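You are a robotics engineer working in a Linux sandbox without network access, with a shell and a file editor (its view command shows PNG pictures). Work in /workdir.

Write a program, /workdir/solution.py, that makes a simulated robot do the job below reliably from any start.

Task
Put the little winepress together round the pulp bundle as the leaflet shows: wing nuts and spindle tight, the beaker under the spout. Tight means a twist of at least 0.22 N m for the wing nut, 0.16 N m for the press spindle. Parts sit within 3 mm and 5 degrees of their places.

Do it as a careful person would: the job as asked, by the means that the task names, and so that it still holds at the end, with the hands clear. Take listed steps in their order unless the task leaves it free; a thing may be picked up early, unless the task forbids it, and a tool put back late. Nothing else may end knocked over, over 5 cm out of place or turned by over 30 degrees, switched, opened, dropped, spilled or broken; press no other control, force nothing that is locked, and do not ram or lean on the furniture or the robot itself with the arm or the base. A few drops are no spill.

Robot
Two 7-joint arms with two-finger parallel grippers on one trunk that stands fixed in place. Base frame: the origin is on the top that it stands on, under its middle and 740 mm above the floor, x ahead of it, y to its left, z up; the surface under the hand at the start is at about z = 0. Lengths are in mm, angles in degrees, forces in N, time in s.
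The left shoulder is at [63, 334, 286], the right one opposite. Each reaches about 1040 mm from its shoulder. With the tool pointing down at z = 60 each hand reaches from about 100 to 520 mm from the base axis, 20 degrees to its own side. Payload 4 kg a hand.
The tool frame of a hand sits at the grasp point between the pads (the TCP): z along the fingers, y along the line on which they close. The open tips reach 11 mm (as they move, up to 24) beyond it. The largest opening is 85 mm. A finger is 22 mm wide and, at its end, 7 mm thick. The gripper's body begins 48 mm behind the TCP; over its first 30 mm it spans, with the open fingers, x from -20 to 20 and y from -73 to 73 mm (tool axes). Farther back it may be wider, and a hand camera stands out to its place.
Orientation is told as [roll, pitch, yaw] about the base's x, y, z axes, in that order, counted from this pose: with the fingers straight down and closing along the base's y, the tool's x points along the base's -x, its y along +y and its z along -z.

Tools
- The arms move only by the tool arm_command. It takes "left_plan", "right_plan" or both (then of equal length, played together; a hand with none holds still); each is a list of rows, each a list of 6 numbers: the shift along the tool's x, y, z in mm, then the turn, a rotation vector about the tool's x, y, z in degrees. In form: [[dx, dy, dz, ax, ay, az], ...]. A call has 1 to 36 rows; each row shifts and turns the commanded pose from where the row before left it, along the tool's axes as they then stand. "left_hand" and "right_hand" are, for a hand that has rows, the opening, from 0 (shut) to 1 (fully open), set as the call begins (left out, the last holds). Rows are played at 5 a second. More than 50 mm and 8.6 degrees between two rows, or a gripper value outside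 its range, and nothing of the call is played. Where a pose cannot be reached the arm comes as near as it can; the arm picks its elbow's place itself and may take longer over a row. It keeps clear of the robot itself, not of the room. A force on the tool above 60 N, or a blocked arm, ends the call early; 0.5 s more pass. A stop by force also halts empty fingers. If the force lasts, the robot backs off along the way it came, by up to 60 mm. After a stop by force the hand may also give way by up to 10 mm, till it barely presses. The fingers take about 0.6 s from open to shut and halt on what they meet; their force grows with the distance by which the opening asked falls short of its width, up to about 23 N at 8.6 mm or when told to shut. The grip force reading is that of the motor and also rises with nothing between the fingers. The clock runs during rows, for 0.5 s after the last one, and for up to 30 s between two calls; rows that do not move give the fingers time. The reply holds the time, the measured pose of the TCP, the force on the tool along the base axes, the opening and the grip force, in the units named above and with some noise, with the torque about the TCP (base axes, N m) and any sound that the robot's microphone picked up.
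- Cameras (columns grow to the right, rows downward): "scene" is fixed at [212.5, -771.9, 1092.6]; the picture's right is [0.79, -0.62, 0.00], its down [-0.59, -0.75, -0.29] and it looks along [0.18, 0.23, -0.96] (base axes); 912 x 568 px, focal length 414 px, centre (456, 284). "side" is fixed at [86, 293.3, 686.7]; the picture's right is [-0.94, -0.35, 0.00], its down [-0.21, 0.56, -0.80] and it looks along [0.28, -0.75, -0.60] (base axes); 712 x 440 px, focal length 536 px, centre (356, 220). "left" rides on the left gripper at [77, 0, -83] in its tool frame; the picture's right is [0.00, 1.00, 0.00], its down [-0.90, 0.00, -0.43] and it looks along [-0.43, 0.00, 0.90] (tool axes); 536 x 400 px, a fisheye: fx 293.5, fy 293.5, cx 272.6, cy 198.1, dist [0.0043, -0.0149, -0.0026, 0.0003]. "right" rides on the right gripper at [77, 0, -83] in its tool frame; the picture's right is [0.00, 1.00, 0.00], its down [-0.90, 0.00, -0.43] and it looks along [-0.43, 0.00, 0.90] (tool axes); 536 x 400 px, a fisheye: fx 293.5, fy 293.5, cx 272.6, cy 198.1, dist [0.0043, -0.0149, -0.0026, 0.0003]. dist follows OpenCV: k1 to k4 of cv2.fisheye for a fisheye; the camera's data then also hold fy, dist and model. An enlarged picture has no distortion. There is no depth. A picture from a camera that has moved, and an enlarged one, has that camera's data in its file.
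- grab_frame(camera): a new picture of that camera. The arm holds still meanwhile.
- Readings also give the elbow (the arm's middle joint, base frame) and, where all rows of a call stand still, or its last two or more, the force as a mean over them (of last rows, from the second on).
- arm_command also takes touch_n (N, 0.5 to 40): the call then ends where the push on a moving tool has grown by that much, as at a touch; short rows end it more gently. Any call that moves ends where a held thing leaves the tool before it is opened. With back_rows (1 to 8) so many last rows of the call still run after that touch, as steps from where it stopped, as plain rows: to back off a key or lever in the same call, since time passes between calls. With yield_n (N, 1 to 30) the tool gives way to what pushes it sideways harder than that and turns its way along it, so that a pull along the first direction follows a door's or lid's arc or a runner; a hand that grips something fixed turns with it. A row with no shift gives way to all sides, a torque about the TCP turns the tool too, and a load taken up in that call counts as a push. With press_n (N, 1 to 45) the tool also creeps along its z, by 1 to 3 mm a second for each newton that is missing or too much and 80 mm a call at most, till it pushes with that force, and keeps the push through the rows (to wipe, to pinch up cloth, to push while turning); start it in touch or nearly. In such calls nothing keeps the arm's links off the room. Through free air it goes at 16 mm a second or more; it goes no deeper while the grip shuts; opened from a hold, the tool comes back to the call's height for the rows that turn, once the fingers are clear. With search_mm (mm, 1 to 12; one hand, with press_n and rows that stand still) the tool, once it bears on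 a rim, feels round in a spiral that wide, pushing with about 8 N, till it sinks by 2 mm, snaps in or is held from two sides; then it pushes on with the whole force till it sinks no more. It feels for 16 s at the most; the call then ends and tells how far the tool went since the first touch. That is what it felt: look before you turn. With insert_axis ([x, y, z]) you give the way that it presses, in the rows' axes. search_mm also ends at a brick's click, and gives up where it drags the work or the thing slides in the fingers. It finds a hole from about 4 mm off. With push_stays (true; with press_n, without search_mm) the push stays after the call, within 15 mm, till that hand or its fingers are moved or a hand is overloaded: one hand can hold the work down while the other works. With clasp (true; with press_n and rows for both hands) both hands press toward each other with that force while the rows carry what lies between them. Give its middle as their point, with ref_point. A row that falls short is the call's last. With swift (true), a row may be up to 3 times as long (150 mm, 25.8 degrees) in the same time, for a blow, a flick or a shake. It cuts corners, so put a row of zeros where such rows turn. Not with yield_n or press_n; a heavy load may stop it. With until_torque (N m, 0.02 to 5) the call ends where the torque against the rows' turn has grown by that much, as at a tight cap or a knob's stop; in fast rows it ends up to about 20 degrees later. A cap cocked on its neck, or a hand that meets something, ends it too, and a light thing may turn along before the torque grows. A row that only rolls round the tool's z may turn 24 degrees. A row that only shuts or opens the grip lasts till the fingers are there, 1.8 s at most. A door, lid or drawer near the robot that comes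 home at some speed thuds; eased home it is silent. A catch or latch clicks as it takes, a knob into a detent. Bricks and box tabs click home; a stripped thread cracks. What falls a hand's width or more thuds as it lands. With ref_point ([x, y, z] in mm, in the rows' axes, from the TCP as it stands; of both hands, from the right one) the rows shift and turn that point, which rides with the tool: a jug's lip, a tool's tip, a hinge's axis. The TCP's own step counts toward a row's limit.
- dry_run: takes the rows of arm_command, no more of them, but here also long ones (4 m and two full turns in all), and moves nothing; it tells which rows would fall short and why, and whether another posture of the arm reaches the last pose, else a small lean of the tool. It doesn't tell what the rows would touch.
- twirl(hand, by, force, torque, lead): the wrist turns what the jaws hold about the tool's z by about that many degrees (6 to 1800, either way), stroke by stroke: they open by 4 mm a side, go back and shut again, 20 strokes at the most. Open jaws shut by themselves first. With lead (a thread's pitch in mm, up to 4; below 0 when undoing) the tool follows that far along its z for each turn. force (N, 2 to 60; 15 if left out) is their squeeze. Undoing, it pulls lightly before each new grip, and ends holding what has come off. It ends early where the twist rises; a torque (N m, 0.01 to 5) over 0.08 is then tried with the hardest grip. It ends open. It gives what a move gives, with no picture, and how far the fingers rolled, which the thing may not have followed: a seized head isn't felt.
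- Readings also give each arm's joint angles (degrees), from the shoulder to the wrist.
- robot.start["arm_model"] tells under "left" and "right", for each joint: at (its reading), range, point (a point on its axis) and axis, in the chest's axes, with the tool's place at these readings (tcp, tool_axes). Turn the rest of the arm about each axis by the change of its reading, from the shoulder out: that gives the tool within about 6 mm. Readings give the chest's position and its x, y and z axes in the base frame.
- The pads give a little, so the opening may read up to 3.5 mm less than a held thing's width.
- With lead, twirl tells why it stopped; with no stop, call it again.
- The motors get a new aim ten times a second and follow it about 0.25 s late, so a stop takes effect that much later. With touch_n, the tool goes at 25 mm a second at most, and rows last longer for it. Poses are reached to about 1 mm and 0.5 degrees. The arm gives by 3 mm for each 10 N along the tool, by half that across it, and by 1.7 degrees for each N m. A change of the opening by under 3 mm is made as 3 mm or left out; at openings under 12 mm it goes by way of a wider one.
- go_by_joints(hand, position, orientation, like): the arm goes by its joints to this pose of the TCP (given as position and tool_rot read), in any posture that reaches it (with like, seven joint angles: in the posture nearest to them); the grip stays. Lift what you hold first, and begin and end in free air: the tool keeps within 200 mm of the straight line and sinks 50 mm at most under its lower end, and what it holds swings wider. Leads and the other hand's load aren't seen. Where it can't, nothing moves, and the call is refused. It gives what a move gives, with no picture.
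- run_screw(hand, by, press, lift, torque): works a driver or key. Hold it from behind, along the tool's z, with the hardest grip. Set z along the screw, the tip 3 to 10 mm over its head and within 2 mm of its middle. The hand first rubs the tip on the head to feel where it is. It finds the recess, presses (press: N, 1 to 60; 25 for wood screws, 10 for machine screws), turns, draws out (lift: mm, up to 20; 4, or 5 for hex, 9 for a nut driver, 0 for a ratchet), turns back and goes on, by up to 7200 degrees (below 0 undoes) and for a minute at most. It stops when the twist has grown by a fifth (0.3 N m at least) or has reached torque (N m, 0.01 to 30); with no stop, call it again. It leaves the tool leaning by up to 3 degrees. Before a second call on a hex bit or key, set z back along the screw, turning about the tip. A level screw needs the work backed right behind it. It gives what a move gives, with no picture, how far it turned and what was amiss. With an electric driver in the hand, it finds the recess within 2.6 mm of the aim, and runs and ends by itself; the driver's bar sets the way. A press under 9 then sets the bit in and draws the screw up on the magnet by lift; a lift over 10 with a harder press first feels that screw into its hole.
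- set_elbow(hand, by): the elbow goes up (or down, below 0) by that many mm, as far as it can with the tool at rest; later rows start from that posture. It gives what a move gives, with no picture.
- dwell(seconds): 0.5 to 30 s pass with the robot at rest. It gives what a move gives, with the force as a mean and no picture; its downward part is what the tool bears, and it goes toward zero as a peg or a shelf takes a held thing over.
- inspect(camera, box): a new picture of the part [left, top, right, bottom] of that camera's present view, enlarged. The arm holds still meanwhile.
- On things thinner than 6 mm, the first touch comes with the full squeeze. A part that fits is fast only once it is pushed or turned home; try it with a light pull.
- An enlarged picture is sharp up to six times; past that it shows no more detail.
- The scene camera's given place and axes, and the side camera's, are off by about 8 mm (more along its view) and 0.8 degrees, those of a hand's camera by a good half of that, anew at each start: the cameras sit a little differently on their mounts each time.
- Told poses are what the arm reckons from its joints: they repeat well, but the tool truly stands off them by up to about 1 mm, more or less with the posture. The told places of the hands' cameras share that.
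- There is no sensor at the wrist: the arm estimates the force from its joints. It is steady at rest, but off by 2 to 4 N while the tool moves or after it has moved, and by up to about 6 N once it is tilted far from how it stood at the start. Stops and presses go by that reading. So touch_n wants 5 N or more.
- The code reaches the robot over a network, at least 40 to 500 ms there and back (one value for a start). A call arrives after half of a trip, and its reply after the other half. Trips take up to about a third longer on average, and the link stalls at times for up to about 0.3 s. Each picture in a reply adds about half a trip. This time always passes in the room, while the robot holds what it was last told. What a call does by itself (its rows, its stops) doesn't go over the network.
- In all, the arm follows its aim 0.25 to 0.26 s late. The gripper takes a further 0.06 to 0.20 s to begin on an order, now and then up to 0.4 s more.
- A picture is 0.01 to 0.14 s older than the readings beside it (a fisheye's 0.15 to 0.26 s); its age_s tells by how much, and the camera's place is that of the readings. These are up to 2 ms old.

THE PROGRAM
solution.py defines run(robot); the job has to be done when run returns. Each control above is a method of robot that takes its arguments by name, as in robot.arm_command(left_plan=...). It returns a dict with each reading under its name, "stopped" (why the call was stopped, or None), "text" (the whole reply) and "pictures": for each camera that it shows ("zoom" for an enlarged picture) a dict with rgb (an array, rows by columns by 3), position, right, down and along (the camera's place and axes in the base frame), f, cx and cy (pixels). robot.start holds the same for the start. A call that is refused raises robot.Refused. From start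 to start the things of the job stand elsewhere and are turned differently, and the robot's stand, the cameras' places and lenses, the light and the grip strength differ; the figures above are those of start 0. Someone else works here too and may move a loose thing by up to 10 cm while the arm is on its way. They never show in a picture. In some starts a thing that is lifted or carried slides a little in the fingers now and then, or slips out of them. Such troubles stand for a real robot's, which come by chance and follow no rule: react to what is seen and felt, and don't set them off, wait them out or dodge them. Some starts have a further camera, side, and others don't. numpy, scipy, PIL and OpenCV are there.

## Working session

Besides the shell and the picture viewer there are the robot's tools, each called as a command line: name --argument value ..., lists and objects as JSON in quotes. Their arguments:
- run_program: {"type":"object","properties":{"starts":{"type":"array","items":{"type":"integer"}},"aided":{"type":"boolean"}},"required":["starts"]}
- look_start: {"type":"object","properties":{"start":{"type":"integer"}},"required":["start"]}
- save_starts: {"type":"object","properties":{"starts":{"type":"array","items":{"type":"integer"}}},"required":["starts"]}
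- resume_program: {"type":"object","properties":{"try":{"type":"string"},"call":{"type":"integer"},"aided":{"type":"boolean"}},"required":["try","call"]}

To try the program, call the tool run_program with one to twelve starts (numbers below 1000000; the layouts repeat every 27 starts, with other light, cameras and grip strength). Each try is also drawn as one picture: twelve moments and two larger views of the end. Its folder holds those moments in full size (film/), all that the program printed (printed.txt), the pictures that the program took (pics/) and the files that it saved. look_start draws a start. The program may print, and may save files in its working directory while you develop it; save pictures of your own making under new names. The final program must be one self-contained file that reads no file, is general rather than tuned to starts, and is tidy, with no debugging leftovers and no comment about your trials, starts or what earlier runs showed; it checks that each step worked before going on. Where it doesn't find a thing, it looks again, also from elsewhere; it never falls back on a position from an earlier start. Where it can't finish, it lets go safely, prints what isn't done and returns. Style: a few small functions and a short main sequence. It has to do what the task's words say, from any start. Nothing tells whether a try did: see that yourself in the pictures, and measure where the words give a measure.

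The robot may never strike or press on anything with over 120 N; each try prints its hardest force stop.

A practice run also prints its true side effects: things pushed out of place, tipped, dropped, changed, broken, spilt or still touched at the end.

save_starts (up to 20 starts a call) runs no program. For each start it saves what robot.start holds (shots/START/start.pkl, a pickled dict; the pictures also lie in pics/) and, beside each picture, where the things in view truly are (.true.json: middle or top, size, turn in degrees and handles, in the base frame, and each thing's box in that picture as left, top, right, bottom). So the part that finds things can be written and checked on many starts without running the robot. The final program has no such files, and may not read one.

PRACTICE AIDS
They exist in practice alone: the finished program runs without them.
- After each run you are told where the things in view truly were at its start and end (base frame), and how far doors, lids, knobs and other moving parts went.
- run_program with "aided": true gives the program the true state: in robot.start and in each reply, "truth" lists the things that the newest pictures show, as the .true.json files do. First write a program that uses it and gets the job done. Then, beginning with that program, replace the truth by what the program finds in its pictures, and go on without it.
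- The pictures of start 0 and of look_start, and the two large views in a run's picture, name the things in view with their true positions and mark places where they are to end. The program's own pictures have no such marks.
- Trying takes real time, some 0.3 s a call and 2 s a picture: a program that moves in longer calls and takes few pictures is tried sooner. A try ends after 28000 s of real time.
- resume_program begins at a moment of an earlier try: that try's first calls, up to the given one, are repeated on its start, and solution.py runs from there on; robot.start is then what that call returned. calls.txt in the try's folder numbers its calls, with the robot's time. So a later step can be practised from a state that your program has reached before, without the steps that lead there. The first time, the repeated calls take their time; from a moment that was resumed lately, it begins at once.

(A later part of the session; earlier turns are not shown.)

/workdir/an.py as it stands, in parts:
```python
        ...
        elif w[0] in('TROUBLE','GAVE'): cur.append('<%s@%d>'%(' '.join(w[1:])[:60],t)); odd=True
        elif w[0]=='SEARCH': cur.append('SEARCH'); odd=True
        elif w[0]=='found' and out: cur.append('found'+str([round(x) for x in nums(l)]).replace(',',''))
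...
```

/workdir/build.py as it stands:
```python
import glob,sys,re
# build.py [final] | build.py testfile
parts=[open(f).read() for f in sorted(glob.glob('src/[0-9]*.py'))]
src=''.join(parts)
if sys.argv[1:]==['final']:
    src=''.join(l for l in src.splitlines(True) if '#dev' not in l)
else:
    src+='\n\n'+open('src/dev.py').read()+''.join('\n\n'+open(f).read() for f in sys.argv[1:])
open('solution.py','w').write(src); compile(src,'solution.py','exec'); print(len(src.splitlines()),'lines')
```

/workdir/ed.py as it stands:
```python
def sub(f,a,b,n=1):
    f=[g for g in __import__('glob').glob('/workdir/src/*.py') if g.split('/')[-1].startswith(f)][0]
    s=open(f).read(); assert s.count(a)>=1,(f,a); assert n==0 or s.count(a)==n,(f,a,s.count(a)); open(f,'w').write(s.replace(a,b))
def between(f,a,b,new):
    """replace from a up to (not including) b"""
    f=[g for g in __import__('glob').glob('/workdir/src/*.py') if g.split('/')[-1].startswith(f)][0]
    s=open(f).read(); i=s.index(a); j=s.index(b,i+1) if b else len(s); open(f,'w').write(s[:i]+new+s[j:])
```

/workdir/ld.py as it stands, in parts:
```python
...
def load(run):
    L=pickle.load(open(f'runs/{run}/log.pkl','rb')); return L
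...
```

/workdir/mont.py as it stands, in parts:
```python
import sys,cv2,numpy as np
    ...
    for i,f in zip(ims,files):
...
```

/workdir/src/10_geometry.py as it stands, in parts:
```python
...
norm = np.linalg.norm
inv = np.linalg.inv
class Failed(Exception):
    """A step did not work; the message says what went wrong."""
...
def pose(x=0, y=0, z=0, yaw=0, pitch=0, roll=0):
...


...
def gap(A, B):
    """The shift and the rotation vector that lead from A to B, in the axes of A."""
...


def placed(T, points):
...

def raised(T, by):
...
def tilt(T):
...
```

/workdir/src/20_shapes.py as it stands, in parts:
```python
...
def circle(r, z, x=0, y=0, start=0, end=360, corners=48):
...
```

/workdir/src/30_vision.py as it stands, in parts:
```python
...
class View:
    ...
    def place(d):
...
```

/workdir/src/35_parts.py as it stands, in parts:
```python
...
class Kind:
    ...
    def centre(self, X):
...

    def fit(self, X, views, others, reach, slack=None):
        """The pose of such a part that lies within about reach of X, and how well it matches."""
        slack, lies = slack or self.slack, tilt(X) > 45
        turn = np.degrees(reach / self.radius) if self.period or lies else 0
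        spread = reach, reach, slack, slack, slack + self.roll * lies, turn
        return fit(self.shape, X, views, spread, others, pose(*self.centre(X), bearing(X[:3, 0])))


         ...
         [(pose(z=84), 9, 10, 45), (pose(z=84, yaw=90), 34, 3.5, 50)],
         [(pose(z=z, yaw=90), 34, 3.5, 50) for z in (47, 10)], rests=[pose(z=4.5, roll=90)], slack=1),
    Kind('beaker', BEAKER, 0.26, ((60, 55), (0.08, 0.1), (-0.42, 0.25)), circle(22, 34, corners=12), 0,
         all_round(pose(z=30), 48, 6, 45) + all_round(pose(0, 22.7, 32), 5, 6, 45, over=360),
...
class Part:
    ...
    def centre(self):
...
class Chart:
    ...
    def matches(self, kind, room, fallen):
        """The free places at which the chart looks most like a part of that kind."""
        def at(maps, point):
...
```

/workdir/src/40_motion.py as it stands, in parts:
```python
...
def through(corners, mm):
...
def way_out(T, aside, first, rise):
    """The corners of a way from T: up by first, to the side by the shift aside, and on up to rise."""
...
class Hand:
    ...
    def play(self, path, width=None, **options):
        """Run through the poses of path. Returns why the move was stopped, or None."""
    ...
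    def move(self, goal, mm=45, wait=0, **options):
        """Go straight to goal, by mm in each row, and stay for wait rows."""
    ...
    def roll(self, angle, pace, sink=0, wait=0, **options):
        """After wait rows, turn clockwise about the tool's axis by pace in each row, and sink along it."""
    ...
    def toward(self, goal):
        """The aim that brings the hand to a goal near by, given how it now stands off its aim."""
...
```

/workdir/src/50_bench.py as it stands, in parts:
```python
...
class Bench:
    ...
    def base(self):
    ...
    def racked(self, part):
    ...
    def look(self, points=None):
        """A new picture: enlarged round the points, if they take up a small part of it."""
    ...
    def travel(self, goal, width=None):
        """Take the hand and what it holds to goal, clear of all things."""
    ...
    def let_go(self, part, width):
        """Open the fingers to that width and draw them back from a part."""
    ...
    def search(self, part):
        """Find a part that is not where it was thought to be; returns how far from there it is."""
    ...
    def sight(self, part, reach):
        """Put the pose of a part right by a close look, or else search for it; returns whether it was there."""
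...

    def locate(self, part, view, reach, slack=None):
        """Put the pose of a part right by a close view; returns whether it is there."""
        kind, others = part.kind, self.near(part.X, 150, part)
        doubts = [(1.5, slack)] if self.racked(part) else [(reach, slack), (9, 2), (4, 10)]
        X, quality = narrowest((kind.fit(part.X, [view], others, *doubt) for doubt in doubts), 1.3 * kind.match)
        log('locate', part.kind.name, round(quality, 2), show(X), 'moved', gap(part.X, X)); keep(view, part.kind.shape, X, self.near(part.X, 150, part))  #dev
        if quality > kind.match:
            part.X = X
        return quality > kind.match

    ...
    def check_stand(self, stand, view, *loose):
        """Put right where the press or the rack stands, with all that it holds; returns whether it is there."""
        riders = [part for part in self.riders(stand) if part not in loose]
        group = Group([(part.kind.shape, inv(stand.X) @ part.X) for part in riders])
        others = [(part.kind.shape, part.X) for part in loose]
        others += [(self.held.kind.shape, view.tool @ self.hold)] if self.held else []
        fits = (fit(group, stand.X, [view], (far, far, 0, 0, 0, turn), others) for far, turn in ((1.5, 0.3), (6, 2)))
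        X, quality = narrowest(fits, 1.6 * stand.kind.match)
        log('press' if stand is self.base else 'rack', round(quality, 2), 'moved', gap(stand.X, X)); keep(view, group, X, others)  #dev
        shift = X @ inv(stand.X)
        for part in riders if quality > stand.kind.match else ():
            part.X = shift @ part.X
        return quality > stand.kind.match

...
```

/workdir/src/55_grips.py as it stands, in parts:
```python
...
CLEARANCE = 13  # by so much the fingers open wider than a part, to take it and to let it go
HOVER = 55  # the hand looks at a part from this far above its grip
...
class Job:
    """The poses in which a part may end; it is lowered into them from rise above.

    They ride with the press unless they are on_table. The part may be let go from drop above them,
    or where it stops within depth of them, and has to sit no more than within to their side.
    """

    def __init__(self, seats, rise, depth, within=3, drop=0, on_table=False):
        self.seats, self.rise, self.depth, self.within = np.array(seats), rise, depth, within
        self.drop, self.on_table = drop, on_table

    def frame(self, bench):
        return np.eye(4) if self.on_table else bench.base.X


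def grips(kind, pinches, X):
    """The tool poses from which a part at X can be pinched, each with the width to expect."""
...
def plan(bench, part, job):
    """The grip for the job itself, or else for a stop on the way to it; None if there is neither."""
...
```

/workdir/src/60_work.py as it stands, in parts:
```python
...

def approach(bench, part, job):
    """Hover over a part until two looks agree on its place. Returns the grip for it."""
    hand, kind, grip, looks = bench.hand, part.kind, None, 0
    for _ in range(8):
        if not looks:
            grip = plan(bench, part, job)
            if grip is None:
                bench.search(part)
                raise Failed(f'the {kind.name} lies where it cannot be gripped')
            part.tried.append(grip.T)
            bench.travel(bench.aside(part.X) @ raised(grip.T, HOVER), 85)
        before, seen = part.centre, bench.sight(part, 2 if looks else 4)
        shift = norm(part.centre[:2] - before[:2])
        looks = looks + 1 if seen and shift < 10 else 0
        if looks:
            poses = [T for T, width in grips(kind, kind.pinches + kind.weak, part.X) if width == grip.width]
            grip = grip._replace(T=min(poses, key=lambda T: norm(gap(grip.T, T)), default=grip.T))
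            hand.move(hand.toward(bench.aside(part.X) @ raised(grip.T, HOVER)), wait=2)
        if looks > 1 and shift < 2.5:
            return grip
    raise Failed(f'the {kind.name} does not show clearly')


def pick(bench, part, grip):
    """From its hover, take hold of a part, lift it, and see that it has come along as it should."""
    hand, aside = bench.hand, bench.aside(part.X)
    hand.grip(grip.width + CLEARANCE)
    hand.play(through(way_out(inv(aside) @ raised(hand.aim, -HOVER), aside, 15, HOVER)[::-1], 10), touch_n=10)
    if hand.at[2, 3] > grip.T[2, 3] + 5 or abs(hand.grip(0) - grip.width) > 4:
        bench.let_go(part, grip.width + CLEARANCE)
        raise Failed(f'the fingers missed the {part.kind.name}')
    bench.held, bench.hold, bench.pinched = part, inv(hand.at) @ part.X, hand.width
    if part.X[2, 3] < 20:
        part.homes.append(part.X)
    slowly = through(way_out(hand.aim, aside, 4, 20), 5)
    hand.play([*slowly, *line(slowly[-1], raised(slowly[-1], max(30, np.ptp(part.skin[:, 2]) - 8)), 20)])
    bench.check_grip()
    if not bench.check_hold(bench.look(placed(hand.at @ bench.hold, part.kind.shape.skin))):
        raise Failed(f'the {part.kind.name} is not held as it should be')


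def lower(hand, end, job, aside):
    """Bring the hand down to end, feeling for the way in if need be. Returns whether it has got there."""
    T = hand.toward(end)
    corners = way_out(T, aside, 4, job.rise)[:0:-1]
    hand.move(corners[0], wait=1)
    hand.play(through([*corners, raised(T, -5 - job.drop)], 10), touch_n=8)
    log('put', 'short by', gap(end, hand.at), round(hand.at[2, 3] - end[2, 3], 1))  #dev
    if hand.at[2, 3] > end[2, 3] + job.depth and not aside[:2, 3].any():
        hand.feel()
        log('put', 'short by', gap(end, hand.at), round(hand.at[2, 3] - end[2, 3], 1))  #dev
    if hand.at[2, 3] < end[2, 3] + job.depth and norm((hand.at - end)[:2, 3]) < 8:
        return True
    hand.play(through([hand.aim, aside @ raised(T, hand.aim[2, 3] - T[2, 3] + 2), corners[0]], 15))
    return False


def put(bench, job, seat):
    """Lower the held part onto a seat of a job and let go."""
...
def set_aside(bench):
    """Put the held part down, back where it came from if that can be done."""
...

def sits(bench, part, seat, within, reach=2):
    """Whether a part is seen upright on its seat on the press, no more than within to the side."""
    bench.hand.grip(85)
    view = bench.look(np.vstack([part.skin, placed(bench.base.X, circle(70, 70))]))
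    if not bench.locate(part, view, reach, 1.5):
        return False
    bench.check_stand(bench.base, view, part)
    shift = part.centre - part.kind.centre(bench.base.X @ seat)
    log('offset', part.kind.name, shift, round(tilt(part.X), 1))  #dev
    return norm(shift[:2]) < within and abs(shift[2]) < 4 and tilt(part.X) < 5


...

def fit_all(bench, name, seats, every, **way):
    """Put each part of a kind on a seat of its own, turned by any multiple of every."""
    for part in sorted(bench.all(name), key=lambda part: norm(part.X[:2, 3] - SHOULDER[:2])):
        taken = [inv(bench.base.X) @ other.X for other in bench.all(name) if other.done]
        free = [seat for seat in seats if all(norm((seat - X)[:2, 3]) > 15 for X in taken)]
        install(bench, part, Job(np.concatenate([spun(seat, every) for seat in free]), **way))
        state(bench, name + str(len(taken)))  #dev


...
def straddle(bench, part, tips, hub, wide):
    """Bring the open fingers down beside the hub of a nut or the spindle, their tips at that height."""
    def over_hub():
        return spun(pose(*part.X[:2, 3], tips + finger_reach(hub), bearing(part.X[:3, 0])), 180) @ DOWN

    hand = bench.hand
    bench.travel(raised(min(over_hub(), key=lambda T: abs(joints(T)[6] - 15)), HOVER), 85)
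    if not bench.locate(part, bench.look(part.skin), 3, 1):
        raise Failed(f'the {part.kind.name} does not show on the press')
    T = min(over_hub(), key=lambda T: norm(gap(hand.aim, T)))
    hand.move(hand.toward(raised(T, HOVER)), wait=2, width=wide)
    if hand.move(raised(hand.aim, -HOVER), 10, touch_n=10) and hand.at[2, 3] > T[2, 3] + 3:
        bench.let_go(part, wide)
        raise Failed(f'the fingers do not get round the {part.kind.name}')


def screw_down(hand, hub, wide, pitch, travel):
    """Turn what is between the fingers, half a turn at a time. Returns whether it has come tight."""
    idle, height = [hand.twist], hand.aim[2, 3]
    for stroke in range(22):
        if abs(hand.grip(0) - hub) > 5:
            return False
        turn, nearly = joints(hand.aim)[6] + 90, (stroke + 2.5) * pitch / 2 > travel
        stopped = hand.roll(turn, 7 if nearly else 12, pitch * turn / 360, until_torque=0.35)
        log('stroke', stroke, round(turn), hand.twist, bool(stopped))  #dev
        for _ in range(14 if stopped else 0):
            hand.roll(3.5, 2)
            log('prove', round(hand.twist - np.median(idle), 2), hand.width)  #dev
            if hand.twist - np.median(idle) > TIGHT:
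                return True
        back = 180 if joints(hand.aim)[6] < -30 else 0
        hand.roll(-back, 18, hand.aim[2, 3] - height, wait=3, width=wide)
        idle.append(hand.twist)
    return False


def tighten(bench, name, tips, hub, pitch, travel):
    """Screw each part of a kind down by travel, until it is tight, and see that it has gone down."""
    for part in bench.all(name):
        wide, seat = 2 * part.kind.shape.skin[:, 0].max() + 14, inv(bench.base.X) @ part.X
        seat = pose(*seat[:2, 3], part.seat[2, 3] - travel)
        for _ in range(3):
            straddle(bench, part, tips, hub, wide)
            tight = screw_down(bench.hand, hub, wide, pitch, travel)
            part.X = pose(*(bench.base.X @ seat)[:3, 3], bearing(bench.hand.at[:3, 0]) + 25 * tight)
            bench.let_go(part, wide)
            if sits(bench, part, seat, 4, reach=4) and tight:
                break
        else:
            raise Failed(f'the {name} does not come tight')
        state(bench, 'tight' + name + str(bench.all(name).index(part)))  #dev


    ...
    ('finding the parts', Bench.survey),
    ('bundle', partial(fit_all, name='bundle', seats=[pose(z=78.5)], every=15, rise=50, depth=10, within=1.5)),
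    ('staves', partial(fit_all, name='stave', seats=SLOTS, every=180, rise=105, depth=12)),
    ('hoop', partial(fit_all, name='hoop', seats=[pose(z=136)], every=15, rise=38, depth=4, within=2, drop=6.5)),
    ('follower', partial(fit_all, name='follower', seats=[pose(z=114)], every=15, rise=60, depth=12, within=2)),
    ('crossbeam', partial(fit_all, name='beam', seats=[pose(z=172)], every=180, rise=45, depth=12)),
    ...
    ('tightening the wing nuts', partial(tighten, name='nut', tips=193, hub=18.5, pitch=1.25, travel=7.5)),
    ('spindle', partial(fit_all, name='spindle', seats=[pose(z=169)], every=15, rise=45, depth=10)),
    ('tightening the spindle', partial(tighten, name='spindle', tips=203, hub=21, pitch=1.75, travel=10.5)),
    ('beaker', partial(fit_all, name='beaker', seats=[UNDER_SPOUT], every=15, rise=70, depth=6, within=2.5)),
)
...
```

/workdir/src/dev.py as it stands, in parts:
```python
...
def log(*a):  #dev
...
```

```bash
cd /workdir; grep -n "^press\|^STATE\|^offset spindle\|TROUBLE" runs/030_start57/log.txt | sed 's/ \+/ /g' | awk '/STATE/{printf "\n%s",$2; next} /press/{printf " [%s %s]",$2,$0~/x/?"":""; sub(/.*moved/,""); printf "%s",$0; next} {printf " <%s>",$0}' | cut -c1-330 | tail -14; python3 - <<'E'
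import pickle,numpy as np,glob
for tag in 'survey bundle0 stave8 hoop0 follower0 beam0 nut1 tightnut0 tightnut1 spindle0 tightspindle0 beaker0'.split():
    p=pickle.load(open(f'/workdir/runs/030_start57/state_{tag}.pkl','rb'))[0][0][1]
    print(tag,p[:3,3].round(1),np.degrees(np.arctan2(p[1,0],p[0,0])).round(1))
E
```

```text
stave5 <416:TROUBLE the fingers missed the stave> [0.36 ] [-0. -0.3 0. 0. -0. -0.4] [0.32 ] [-0.2 0.5 0. 0. -0. -0.2]
stave6 [0.36 ] [-0.3 0. -0. -0. -0. 0.4] [0.31 ] [-0.4 0.5 0. 0. -0. -0.1]
stave7 [0.33 ] [ 0.7 -0.5 0. -0. -0. -0. ] [0.32 ] [-0.3 -0.4 0. 0. 0. -0.3]
stave8 [0.34 ] [ 0.4 1.2 0. -0. -0. 0.4] [0.31 ] [-0.1 0. 0. -0. -0. -0.1]
hoop0 [0.5 ] [ 0.1 -0.5 0. -0. -0. 0.1] [0.41 ] [ 0.1 0.1 0. -0. -0. 0.2]
follower0 [0.45 ] [ 0.5 0.2 -0. 0. -0. -0.2] [0.43 ] [-0. 0.3 -0. 0. -0. 0.1]
beam0 [0.41 ] [-0.7 -1.1 0. 0. 0. 0.1] [0.46 ] [ 0.1 -0.1 0. -0. -0. 0. ]
nut0 <750:TROUBLE the nut has slipped out> [0.46 ] [ 0. 0.8 0. -0. 0. -0.4] [0.45 ] [-0.3 -0. 0. -0. 0. 0.3]
nut1 [0.43 ] [ 0.4 -0.7 0. -0. 0. 0. ]
tightnut0 [0.43 ] [-0.1 0.4 0. -0. 0. -0.2]
tightnut1 [0.36 ] [ 0.8 -1.5 -0. -0. -0. -0.5] [0.36 ] [-0.2 -0.1 -0. -0. -0. -0.1] <1011:offset spindle [ 1.7 2.1 -2. ] 4.8>
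spindle0 [0.42 ] [-0.7 0.1 0. -0. 0. 0.7] <1081:offset spindle [ -1.1 -3.9 -28.4] 17.5> [0.44 ] [-0.2 -1.9 0. -0. -0. 0.1] <1108:offset spindle [ 0.3 -1.1 1.3] 2.2>
tightspindle0 [0.38 ] [-0.3 -0.4 -0. 0. -0. -0. ] [0.36 ] [ 0.4 0.1 -0. 0. -0. -0. ] <1146:TROUBLE the beaker sits badly> [0.38 ] [-0.4 0.4 -0. 0. -0. 0. ] [0.35 ] [ 0.2 -0.5 -0. 0. -0. 0. ]
beaker0
survey [ 346.6 -297.6    0.7] 1.2
bundle0 [ 346.9 -297.     0.7] 1.2
stave8 [ 346.4 -297.8    0.7] 0.7
hoop0 [ 346.7 -296.6    0.7] 1.1
follower0 [ 346.9 -297.     0.7] 1.4
beam0 [ 347.3 -296.5    0.7] 1.3
nut1 [ 346.5 -297.     0.7] 1.3
tightnut0 [ 346.9 -297.7    0.7] 1.4
tightnut1 [ 346.8 -297.3    0.7] 1.2
spindle0 [ 347.4 -298.9    0.7] 0.5
tightspindle0 [ 346.5 -300.6    0.7] 1.3
beaker0 [ 346.5 -301.1    0.7] 1.4
```

```bash
cd /workdir; sed -n 985,1110p runs/030_start57/log.txt | sed 's/ \+/ /g; s/\[ /[/g; s/J \[[^]]*\]//' | cut -c1-210 | grep -v "fit[0-9]" | awk 'NR<=42 || NR>=78' 
```

```text
 t 1138.5 3 [556.4 -493.4 80.4 0.2 29.9 120.2] err [-0.1 -0.8 -0.1 -0.2 -0.2 -0.2] F [0.3, 0.8, -0.9] Tz -0.02 w 85.1  
locate spindle 0.34 [588.2 -547.7 13.5 92.8 1.3 -149.9] moved [-0.2 0.6 0.1 1.1 0. 0.9]
 t 1140.4 3 [556.2 -492.5 80.3 -0.3 30.1 120. ] err [-0.1 -0.8 -0.3 0.1 -0.1 -0.1] F [2.2, 1.4, -1.7] Tz -0.19 w 85.1  
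 t 1141.8 1 {'right_hand': 0.8117647058823529} [556.2 -492.4 80.2 -0.3 30.1 120. ] err [-0.3 -0.9 -0.3 0.1 -0.1 -0.1] F [2.2, 1.4, -1.7] Tz -0.18 w 69.3  
 t 1145.2 8 {'touch_n': 10} [556.2 -492.2 24.5 -0.3 30.1 120. ] err [-0.7 -0.9 0.3 0.1 -0.1 -0.1] F [2.8, -0.8, 2.0] Tz -0.11 w 69.3  
 t 1146.9 1 {'right_hand': 0.0} [556.1 -492.2 24.9 -0.4 30.1 119.9] err [-0.6 -0.8 -0.1 0.1 -0.1 -0. ] F [2.6, -0.8, 2.1] Tz -0.11 w 57.2  
 t 1149.3 8 [555.9 -492.5 75.4 -0.4 30. 119.9] err [-0.2 -0.5 -0.5 0.1 -0.2 -0. ] F [1.0, 0.7, -3.9] Tz -0.11 w 57.2  
hold spindle 0.33 moved [-0.5 -0.9 0.4 -0.3 -0.7 -0.1]
 travel [342.6 -311.5 278.1 -0.2 -62. 77. ] cost 20 20 top 278.0
 t 1155.3 20 [342.4 -310.7 277.9 0.2 -61.8 76.8] err [-0.1 0.4 0.7 -0.2 0.2 0.1] F [1.0, 0.4, -2.3] Tz 0.37 w 57.2  
hold spindle 0.4 moved [0.3 -0.1 -0.5 -0.4 -1.1 -0.1]
press 0.36 moved [0.8 -1.5 -0. -0. -0. -0.5]
 t 1157.5 2 [343.4 -312.4 277.9 -0.5 -60.8 76.4] err [0.4 0.3 0.7 -0.2 0.3 0. ] F [0.0, 1.2, -2.6] Tz -0.21 w 57.2  
 t 1160.6 7 {'touch_n': 8} [344. -312.8 233.5 -0.7 -60.9 76.6] err [-4.3 -0.4 -2.3 -0.2 0.2 -0.1] F [1.0, 0.3, -3.6] Tz 0.16 w 56.8  stopped in row 7 (right hand): the force on the tool changed by as much as wa
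put short by [0.1 -0.9 -0.5 0. -0. -0.2] 0.1
 t 1161.8 1 {'right_hand': 0.8258823529411765} [344. -312.3 234.3 -0.5 -60.8 76.5] err [-1. -0.2 0.1 -0.3 0.3 -0. ] F [1.2, 0.2, 0.4] Tz 0.29 w 70.8  
 t 1163.6 5 [343.3 -312.8 289.5 -0.5 -60.6 76.4] err [-0.9 0.3 -0.6 -0.2 0.5 0. ] F [0.6, 0.5, -0.8] Tz 0.24 w 70.8  
 t 1164.8 1 {'right_hand': 1.0} [343.3 -312.7 289.2 -0.5 -60.8 76.5] err [-0.7 0.3 -0.3 -0.3 0.3 -0. ] F [0.6, 0.5, -0.9] Tz 0.24 w 84.7  
locate spindle 0.47 [349.1 -299.3 167.8 4.6 1.3 166.1] moved [-1.8 0.4 -1.9 4.6 1.3 0.4]
press 0.36 moved [-0.2 -0.1 -0. -0. -0. -0.1]
offset spindle [1.7 2.1 -2. ] 4.8
STATE spindle0 t 1164.8
 travel [349.1 -299.3 282.1 0. -0. 166.1] cost 16 16 top 288.0
 t 1170.3 16 {'right_hand': 1.0} [349.1 -298.7 283.5 0.1 -0.2 166.5] err [-0.2 -0.6 -1.4 -0.1 -0.2 -0.4] F [1.3, -0.6, -0.7] Tz 0.01 w 84.7  
locate spindle 0.39 [347.9 -300.8 169.9 2.6 1.1 170.2] moved [0.8 1.9 2. -2.1 0.1 4.1]
 t 1172.3 3 {'right_hand': np.float64(0.8141176470588236)} [348.4 -300.9 281.8 -0.1 0.3 169.8] err [0.4 -0.7 -1.1 0. 0.1 0. ] F [1.0, 0.5, 2.0] Tz -0.27 w 68.9  
 t 1175.3 6 {'touch_n': 10} [347.6 -300.6 226.4 -0.1 0.3 169.8] err [-0.4 -0.9 -0.7 0. 0.1 0. ] F [0.8, 0.8, 0.9] Tz -0.01 w 68.9  
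 t 1176.9 1 {'right_hand': 0.0} [347.9 -298.8 227.1 -0.3 0.4 169.9] err [-0.4 -2.7 -1.4 0.2 0.2 -0.1] F [1.5, 3.7, -0.3] Tz 0.04 w 21.6  
 t 1179.1 7 {'until_torque': 0.35} [347.7 -298.4 226.6 -0.3 -0.3 96.2] err [-3.1 -0.2 -1.3 0.1 -0.3 -0.6] F [-0.8, 8.2, 0.4] Tz 0.04 w 21.6  
stroke 0 74 0.04 False
 t 1183.6 14 {'right_hand': np.float64(0.8141176470588236)} [347.6 -301. 226.2 0.3 -0.1 -83.9] err [0.5 -0.2 -0.5 -0.1 -0.1 -0.5] F [-0.3, 1.0, -0.9] Tz -0.09 w 68.9  
 t 1185.0 1 {'right_hand': 0.0} [348. -300.9 226.4 0.3 -0.2 -84.1] err [0.6 0.2 -0.7 -0.1 -0.2 -0.3] F [-0.2, 0.2, 0.4] Tz 0.05 w 21.6  
 t 1188.8 15 {'until_torque': 0.35} [347.7 -296. 225.6 -0.2 -0.6 96. ] err [-5.5 -0.4 -0.8 -0. -0.6 -0.4] F [-2.7, 15.0, 1.7] Tz 0.01 w 21.6  
stroke 1 180 0.01 False
 t 1193.7 14 {'right_hand': np.float64(0.8141176470588236)} [347.9 -300.8 225.6 0.4 0.2 -84.2] err [-4.8 -0.3 0. -0.2 -0.4 0.2] F [-0.5, 0.1, -1.0] Tz 0.12 w 70.0  
 t 1195.5 1 {'right_hand': 0.0} [348.2 -300.8 225.6 0.3 -0.2 -84.2] err [-0. 0.3 0. 0.1 -0.4 -0. ] F [-1.0, 0.5, -0.8] Tz 0.03 w 21.6  
 t 1199.5 16 {'until_torque': 0.35} [347.6 -296.5 224.2 -0.2 -0.4 95.3] err [-4.3 -0.1 0.5 -0.2 -0.2 0.1] F [-1.0, 13.6, -0.5] Tz 0.07 w 21.6  
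stroke 2 180 0.07 False
 t 1204.2 14 {'right_hand': np.float64(0.8141176470588236)} [347.6 -300.9 226.4 0.3 -0.2 -84.5] err [-4.4 -0.4 -0.7 -0.1 -0.6 -0.2] F [-0.3, 0.8, -0.1] Tz -0.01 w 69.5  
 t 1205.6 1 {'right_hand': 0.0} [348. -300.8 226.4 0.3 -0.2 -84.7] err [0.1 0.4 0. 0. -0. 0.2] F [3.1, 1.6, -0.9] Tz 0.07 w 21.6  
 t 1209.4 15 {'until_torque': 0.35} [347.6 -296.3 225.5 -0.2 -0.5 95.7] err [-4.6 -0.5 -0. -0.1 -0.7 0.4] F [-2.0, 12.7, 1.7] Tz -0.04 w 21.6  
stroke 3 179 -0.04 False
stroke 12 180 -0.28 True
 t 1309.9 2 [346.3 -298.1 224.9 -0.1 -0.1 160.6] err [0.1 -0.1 0. -0. -0.2 -1.2] F [0.2, 0.6, -0.1] Tz 0.18 w 21.6  
prove 0.18 21.6
 t 1311.1 2 [346.3 -298. 224.8 -0.1 -0.1 157. ] err [0. -0.2 0.1 -0. -0.2 -1.1] F [1.6, -1.2, 1.3] Tz 0.44 w 21.6  
prove 0.44 21.6
 t 1312.5 1 {'right_hand': np.float64(0.8141176470588236)} [346.3 -298. 224.8 -0.1 -0.1 156.3] err [0. -0.2 0.1 -0. -0.2 -0.4] F [1.3, -1.6, 1.7] Tz 0.07 w 69.3  
 t 1314.3 5 [346.2 -298.5 280. -0.1 -0.1 156.3] err [0.1 0.3 -0.1 -0. -0.2 -0.4] F [1.1, -0.3, 0.1] Tz 0.06 w 69.3  
 t 1315.7 1 {'right_hand': 1.0} [346.1 -298.3 279.7 -0.1 -0.1 156.3] err [-0.1 0.1 0.2 -0. -0.2 -0.4] F [1.0, -0.3, 0.3] Tz 0.06 w 85.1  
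locate spindle 0.29 [357.4 -305.4 132.5 -2.7 -17.3 -4.5] moved [8. -6.4 -26.8 -3.6 -17.2 -6.8]
press 0.42 moved [-0.7 0.1 0. -0. 0. 0.7]
offset spindle [-1.1 -3.9 -28.4] 17.5
 travel [357.4 -305.4 282.1 0. 0. 175.5] cost 5 5 top 282.0
 t 1319.4 5 {'right_hand': 1.0} [357.4 -305.7 282. -0.2 -0.2 176.3] err [0. 0.2 0.1 0.2 -0.2 -0.8] F [0.7, -0.4, 1.3] Tz 0.09 w 85.1  
locate spindle 0.29 [354.9 -309.3 132.9 -1.5 -17.7 -8.1] moved [-2. -4.1 0.9 0. -0.2 -3.4]
 t 1321.4 3 {'right_hand': np.float64(0.8141176470588236)} [354.4 -309.4 281.9 -0.1 -0.1 171.8] err [-0.4 0.5 0.3 0.3 -0.3 -0.6] F [1.2, 1.3, -0.3] Tz 0.03 w 69.3  
 t 1324.4 6 {'touch_n': 10} [354.4 -308.9 227.1 -0.1 -0.2 171.8] err [-0.5 0. 0.1 0.3 -0.4 -0.6] F [2.1, 1.9, 1.4] Tz 0.05 w 69.3  
 t 1326.0 1 {'right_hand': 0.0} [355.2 -302. 229.2 -0.7 0. 171.9] err [-0.7 -6.9 -2. 0.9 -0.2 -0.7] F [2.2, 14.5, 1.9] Tz -0.16 w 21.6  
 t 1327.3 7 {'until_torque': 0.35} [355.3 -304. 228.6 -0.3 -0.2 159.6] err [2. 0.1 0.2 -0.4 0.2 -65.3] F [1.4, 1.9, 0.6] Tz -0.31 w 21.6  stopped in row 3 (right hand): the torque grew by the amount asked; the 
stroke 0 78 -0.31 True
 t 1328.5 2 [354.8 -304.1 228.6 -0.3 -0.1 157.3] err [-0.4 0.3 0. 0. 0.1 -1.2] F [2.9, -0.6, 0.9] Tz 0.03 w 21.6  
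prove -0.02 21.6
 t 1329.7 2 [354.3 -304.1 228.6 -0.3 -0.2 154. ] err [-0.8 0.5 0. 0. 0. -1.4] F [-0.6, 0.3, 3.0] Tz 0.34 w 21.6  
prove 0.29 21.6
 t 1330.9 2 [354.1 -304.5 228.5 -0.2 -0.3 150.1] err [-0.8 1. 0.1 -0.1 -0.1 -1. ] F [-3.0, -1.9, -0.1] Tz 0.4 w 21.6  
prove 0.35 21.6
 t 1332.1 2 [354.1 -305. 228.5 -0.1 -0.4 147. ] err [-0.4 1.5 0.1 -0.2 -0.1 -1.4] F [-1.3, -4.0, 0.5] Tz 0.31 w 21.6  
prove 0.26 21.6
 t 1333.3 2 [353.8 -305.3 228.5 0. -0.4 143.8] err [-0.4 1.9 0.1 -0.2 -0.1 -1.7] F [-2.3, -3.7, 1.5] Tz 0.65 w 21.6  
prove 0.6 21.6
 t 1334.9 1 {'right_hand': np.float64(0.8141176470588236)} [354.7 -303.5 228.7 -0.3 -0.5 142.5] err [-0.8 -0. -0.1 0.1 -0.2 -0.4] F [0.2, -0.7, 0.3] Tz -0.04 w 69.3  
 t 1336.7 5 [354.2 -303.8 283.5 -0.4 -0.5 142.4] err [-1. 0.5 0.1 0.2 -0.2 -0.3] F [-0.4, 1.1, -1.4] Tz -0.05 w 69.3  
 t 1337.9 1 {'right_hand': 1.0} [355.1 -303.6 283.2 -0.3 -0.6 142.5] err [-0.4 -0.2 0.4 0.1 -0.3 -0.4] F [-1.8, 1.2, -0.3] Tz 0.02 w 85.1  
locate spindle 0.49 [349.1 -303.3 160.5 -1.4 -1.7 -24.5] moved [1.4 -3.9 1.3 -1.6 -1.5 -13.3]
press 0.44 moved [-0.2 -1.9 0. -0. -0. 0.1]
offset spindle [0.3 -1.1 1.3] 2.2
STATE tightspindle0 t 1337.9
grip beaker direct 0.55 [247.1 -745. 47.8 0. -20. 150. ] 48
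```

```bash
cd /workdir; cp -r src src_030; cat dv.py | head -70; cat t5.py | head -30
```

```text
import glob,json
exec(''.join(open(f).read() for f in sorted(glob.glob('src/[0-9]*.py')))+open('src/dev.py').read())
from mont import mont
def pic_of(reply): return list(reply['pictures'].values())[0]
def set_mount(start):
    s=pickle.load(open(f'shots/{start%27}/start.pkl','rb')); r,p,y=s['right_tool_rot']
    View.mount=inv(pose(*s['right_position'],y,p,r)@DOWN)@camera_pose(s['pictures']['right']); View.error=np.eye(4)
def draw(view,items,others=(),txt='',scale=1):
    im=cv2.resize(view.lens['rgb'][:,:,::-1].copy(),None,fx=scale,fy=scale,interpolation=cv2.INTER_CUBIC)
    for shape,X in items:
        for u in view.pixels(X,view.edges(shape,X,others)[0]):
            cv2.circle(im,tuple(int(round(((c+.5)*scale-.5)*16)) for c in u),10,(0,255,0),-1,cv2.LINE_AA,4)
    cv2.putText(im,txt,(3,18),0,0.55,(0,255,255),2)
    return im
def truth(s):
    out={}
    for cam in ('scene','side','right','left'):
        try: d=json.load(open(f'shots/{s%27}/pics/000_{cam}.true.json'))
        except Exception: continue
        for t in d['things']: out[(t['name'],tuple(t['centre']))]=t
    return list(out.values())
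def runview(f,width=85):
    d=json.load(open(f[:-4]+'.json')); d['rgb']=cv2.imread(f)[:,:,::-1]; return View(d,width)
def dataset(s):
    d=sorted(glob.glob(f'runs/01[5-9]_start{s}'))[0]
    fs=sorted(glob.glob(d+'/pics/*_right.png')); j=json.load(open(fs[0][:-4]+'.json'))
    st=pickle.load(open(f'shots/{s%27}/start.pkl','rb'))
    set_mount(s)
    return [runview(f) for f in fs[1:]],[runview(f) for f in sorted(glob.glob(d+'/pics/*_zoom.png'))]
def true_base(s):
    t=[t for t in truth(s) if t['name']=='winepress base'][0]
    return pose(*t['centre'][:2],0,t['yaw'])@pose(0,27.5)
def zoom_at(run,t,width=85):
    calls=[float(l.split()[1]) for l in open(f'runs/{run}/calls.txt') if 'inspect' in l]
    return runview(sorted(glob.glob(f'runs/{run}/pics/*_zoom.png'))[next(i for i,c in enumerate(calls) if c>=t)],width)
exec(open('dv.py').read())
import sys,types
_LOG[0]=open('/dev/null','w')
def mock(run,tag):
    st=pickle.load(open(f'runs/{run}/state_{tag}.pkl','rb')); View.error,View.mount=st[1],st[2]
    b=Bench.__new__(Bench); b.parts=[]; b.held=None; b.hand=types.SimpleNamespace(aim=pose(350,-450,300,90)@DOWN)
    for n,X,d,o,s in st[0]:
        p=Part(KINDS[n],X); p.done=d; p.homes=[] if o is None else o if isinstance(o,list) else [o]; b.parts.append(p)
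    return b
def jobof(i):
    k=dict(STEPS[i][1].keywords); n,seats,every=k.pop('name'),k.pop('seats'),k.pop('every')
    return n,Job(np.concatenate([spun(s,every) for s in seats]),**k)
if __name__=='__main__':
  for d in sorted(glob.glob('runs/026_start*')):
    run=d[5:]; out=[]
    for i,tag in ((6,'beam0'),(8,'tightnut1'),(10,'tightspindle0')):
        if not os.path.exists(f'{d}/state_{tag}.pkl'): continue
        b=mock(run,tag); n,job=jobof(i)
        for p in b.all(n):
            t=time.time(); g=plan(b,p,job)
            if g is None: out.append(f'{n}:NONE'); continue
            end=g.job.frame(b)@g.seat@inv(p.X)@g.T
            s=f'{n}:{"D" if g.job is job else "S%.0f"%tilt(g.seat)} {g.cost:.1f} l{180-tilt(g.T):.0f}/{180-tilt(end):.0f} {time.time()-t:.0f}s'
            if n=='beaker':
                p.X=b.base.X@g.seat@pose(2,2); g2=plan(b,p,job); s+=f' w{g.width} re:'+('None' if g2 is None else f'{g2.cost:.1f}')
            out.append(s)
    print(run[-2:]," | ".join(out),flush=True)
```

```bash
cd /workdir; cat > e1.py <<'E'
from ed import *
sub('35',"""rests=[pose(z=4.5, roll=90)], slack=1),""","""rests=[pose(z=4.5, roll=90)],
         falls=[pose(z=17, pitch=90)], slack=1),""")
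sub('35',"""    def fit(self, X, views, others, reach, slack=None):
        \"\"\"The pose of such a part that lies within about reach of X, and how well it matches.\"\"\"
        slack, lies = slack or self.slack, tilt(X) > 45
        turn = np.degrees(reach / self.radius) if self.period or lies else 0
""","""    def fit(self, X, views, others, reach, slack=None, turn=None):
        \"\"\"The pose of such a part that lies within about reach of X, and how well it matches.\"\"\"
        slack, lies = slack or self.slack, tilt(X) > 45
        turn = turn or (np.degrees(reach / self.radius) if self.period or lies else 0)
""")
sub('50',"""        doubts = [(1.5, slack)] if self.racked(part) else [(reach, slack), (9, 2), (4, 10)]
""","""        doubts = [(reach, slack), (9, 2), (4, 10)]
        if self.racked(part) or part.done:
            doubts = [(2, 2, 20) if part.done else (1.5, slack)]
""")
sub('50',"""(far, far, 0, 0, 0, turn), others) for far, turn in ((1.5, 0.3), (6, 2)))""","""(far, far, 1, 0, 0, turn), others) for far, turn in ((1.5, 0.3), (6, 2)))""")
sub('50',"""        shift = X @ inv(stand.X)
""","""        shift = raised(X, stand.X[2, 3] - X[2, 3]) @ inv(stand.X)
""")
sub('55',"""    or where it stops within depth of them, and has to sit no more than within to their side.
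    \"\"\"

    def __init__(self, seats, rise, depth, within=3, drop=0, on_table=False):
        self.seats, self.rise, self.depth, self.within = np.array(seats), rise, depth, within
        self.drop, self.on_table = drop, on_table
""","""    or where it stops within depth of them, and has to sit no more than within to their side.
    A loose part can be slid about there.
    \"\"\"

    def __init__(self, seats, rise, depth, within=3, drop=0, loose=False, on_table=False):
        self.seats, self.rise, self.depth, self.within = np.array(seats), rise, depth, within
        self.drop, self.loose, self.on_table = drop, loose, on_table
""")
between('60','def approach','    bench.held, bench.hold','''def hover(bench, part, grip, higher=0):
    """Go above a part, for the grip like that one which suits it as it is now seen. Returns that grip."""
    kind, X = part.kind, raised(part.X, higher)
    poses = [T for T, width in grips(kind, kind.pinches + kind.weak, X) if width == grip.width]
    T = min(poses, key=lambda T: norm(gap(grip.T, T)), default=grip.T)
    bench.hand.move(bench.hand.toward(bench.aside(X) @ raised(T, HOVER)), wait=2)
    return grip._replace(T=T)


def approach(bench, part, job):
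    """Hover over a part until two looks agree on its place. Returns the grip for it."""
    grip, looks = None, 0
    for _ in range(8):
        if not looks:
            grip = plan(bench, part, job)
            if grip is None:
                bench.search(part)
                raise Failed(f'the {part.kind.name} lies where it cannot be gripped')
            part.tried.append(grip.T)
            bench.travel(bench.aside(part.X) @ raised(grip.T, HOVER), 85)
        before, seen = part.centre, bench.sight(part, 2 if looks else 4)
        shift = norm(part.centre[:2] - before[:2])
        looks = looks + 1 if seen and shift < 10 else 0
        if looks:
            grip = hover(bench, part, grip)
        if looks > 1 and shift < 2.5:
            return grip
    raise Failed(f'the {part.kind.name} does not show clearly')


def close_on(bench, part, grip):
    """From its hover, bring the fingers down round a part and shut them."""
    hand, aside = bench.hand, bench.aside(part.X)
    hand.grip(grip.width + CLEARANCE)
    hand.play(through(way_out(inv(aside) @ raised(hand.aim, -HOVER), aside, 15, HOVER)[::-1], 10), touch_n=10)
    if hand.at[2, 3] > grip.T[2, 3] + 5 or abs(hand.grip(0) - grip.width) > 4:
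        bench.let_go(part, grip.width + CLEARANCE)
        raise Failed(f'the fingers missed the {part.kind.name}')


def pick(bench, part, grip):
    """From its hover, take hold of a part, lift it, and see that it has come along as it should."""
    hand, aside = bench.hand, bench.aside(part.X)
    close_on(bench, part, grip)
''')
sub('60',"""    hand.move(corners[0], wait=1)
""","""    if hand.move(corners[0], wait=1):
        return False
""")
between('60','def sits','def fit_all','''def offset(bench, part, seat, within):
    """How far to the side of its seat on the press a part is seen; infinite unless it is upright and down."""
    bench.hand.grip(85)
    view = bench.look(np.vstack([part.skin, placed(bench.base.X, circle(70, 70))]))
    if bench.locate(part, view, 2, 1.5):
        bench.check_stand(bench.base, view, part)
        shift = part.centre - part.kind.centre(bench.base.X @ seat)
        log('offset', part.kind.name, shift, round(tilt(part.X), 1))  #dev
        if abs(shift[2]) < 4 and tilt(part.X) < 1.6 * within:
            return shift[:2]
    return np.full(2, np.inf)


def nudge(bench, part, grip, shift):
    """Slide a part that stands below the hand by shift."""
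    hand = bench.hand
    log('NUDGE', shift)  #dev
    close_on(bench, part, hover(bench, part, grip._replace(T=hand.aim), grip.job.drop))
    goal, part.X = pose(*shift) @ hand.at, pose(*shift) @ part.X
    for _ in range(2):
        hand.move(hand.toward(goal), 2, wait=1)
    bench.let_go(part, grip.width + CLEARANCE)


def settle(bench, part, grip):
    """See that a part sits on its seat; one that stands loose there is nudged to its middle."""
    job = grip.job
    shift = offset(bench, part, grip.seat, job.within)
    for near in (1.7, 2.1, 2.5) * job.loose:
        if near < norm(shift) < 12:
            with suppress(Failed):
                nudge(bench, part, grip, -shift)
            shift = offset(bench, part, grip.seat, job.within)
    if norm(shift) > job.within:
        raise Failed(f'the {part.kind.name} sits badly')
    part.done, part.seat = True, grip.seat


def install(bench, part, job):
    """Bring a part to one of the seats of a job and see that it sits there."""
    trouble = Failed(f'the {part.kind.name} cannot be brought upright')
    for _ in range(10):
        try:
            grip = approach(bench, part, job)
            pick(bench, part, grip)
            put(bench, grip.job, grip.seat)
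            if grip.job is job:
                return settle(bench, part, grip)
            part.tried.clear()
        except Failed as error:
            log('TROUBLE', error)  #dev
            trouble = error
            if bench.held:
                set_aside(bench)
    raise trouble


''')
sub('60',"if not bench.locate(part, bench.look(part.skin), 3, 1):","if not bench.locate(part, bench.look(part.skin)):")
sub('50',"def locate(self, part, view, reach, slack=None):","def locate(self, part, view, reach=2, slack=None):")
sub('60',"if sits(bench, part, seat, 4, reach=4) and tight:","if norm(offset(bench, part, seat, 4)) < 4 and tight:")
sub('60',"depth=10, within=1.5)","depth=10, loose=True)")
sub('60',"depth=4, within=2, drop=6.5)","depth=4, drop=6.5, loose=True)")
sub('60',"depth=12, within=2)","depth=12, loose=True)")
sub('60',"depth=6, within=2.5)","depth=6, loose=True)")
sub('60',"rise=45, depth=10))","rise=45, depth=10, within=5))")
sub('60',"""        stopped = hand.roll(turn, 7""","""        start = hand.at
        stopped = hand.roll(turn, 7""")
sub('60',"""        back = 180 if""","""        shift = (start + hand.at)[:2, 3] / 2 - hand.aim[:2, 3]  # a hand off the axis is drawn round it
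        if turn > 150 and not stopped and norm(shift) > 1:
            log('recentre', shift)  #dev
            hand.move(pose(*shift) @ hand.aim)
        back = 180 if""")
E
python3 e1.py; python3 build.py; grep -n "t 13[0-9][0-9]\|t 1[0-2][0-9][0-9]" runs/030_start53/log.txt | grep -B0 "until_torque" | sed 's/ \+/ /g; s/\[ /[/g; s/J \[[^]]*\]//' | cut -c1-170 | awk 'NR%4==0' | head -12
```

```text
1449 lines
--
--
--
--
--
--
--
--
--
--
--
--
```

```bash
cd /workdir; cat > x_nudge.py <<'E'
_put = put
_rng = np.random.default_rng(5)
def put(bench, job, seat):
    if job.loose:
        a = _rng.uniform(0, 6.28) + bench.base.X[0, 3]
        r = 2.0 if bench.held.kind.name == 'follower' else 2.8
        seat = pose(r * np.cos(a), r * np.sin(a)) @ seat
    _put(bench, job, seat)
E
python3 build.py x_nudge.py; sed -i "s/        elif w\[0\]=='SEARCH'/        elif w[0]=='NUDGE': cur.append('NUDGE'); odd=True\n        elif w[0]=='SEARCH'/" an.py
```

```text
1459 lines
```

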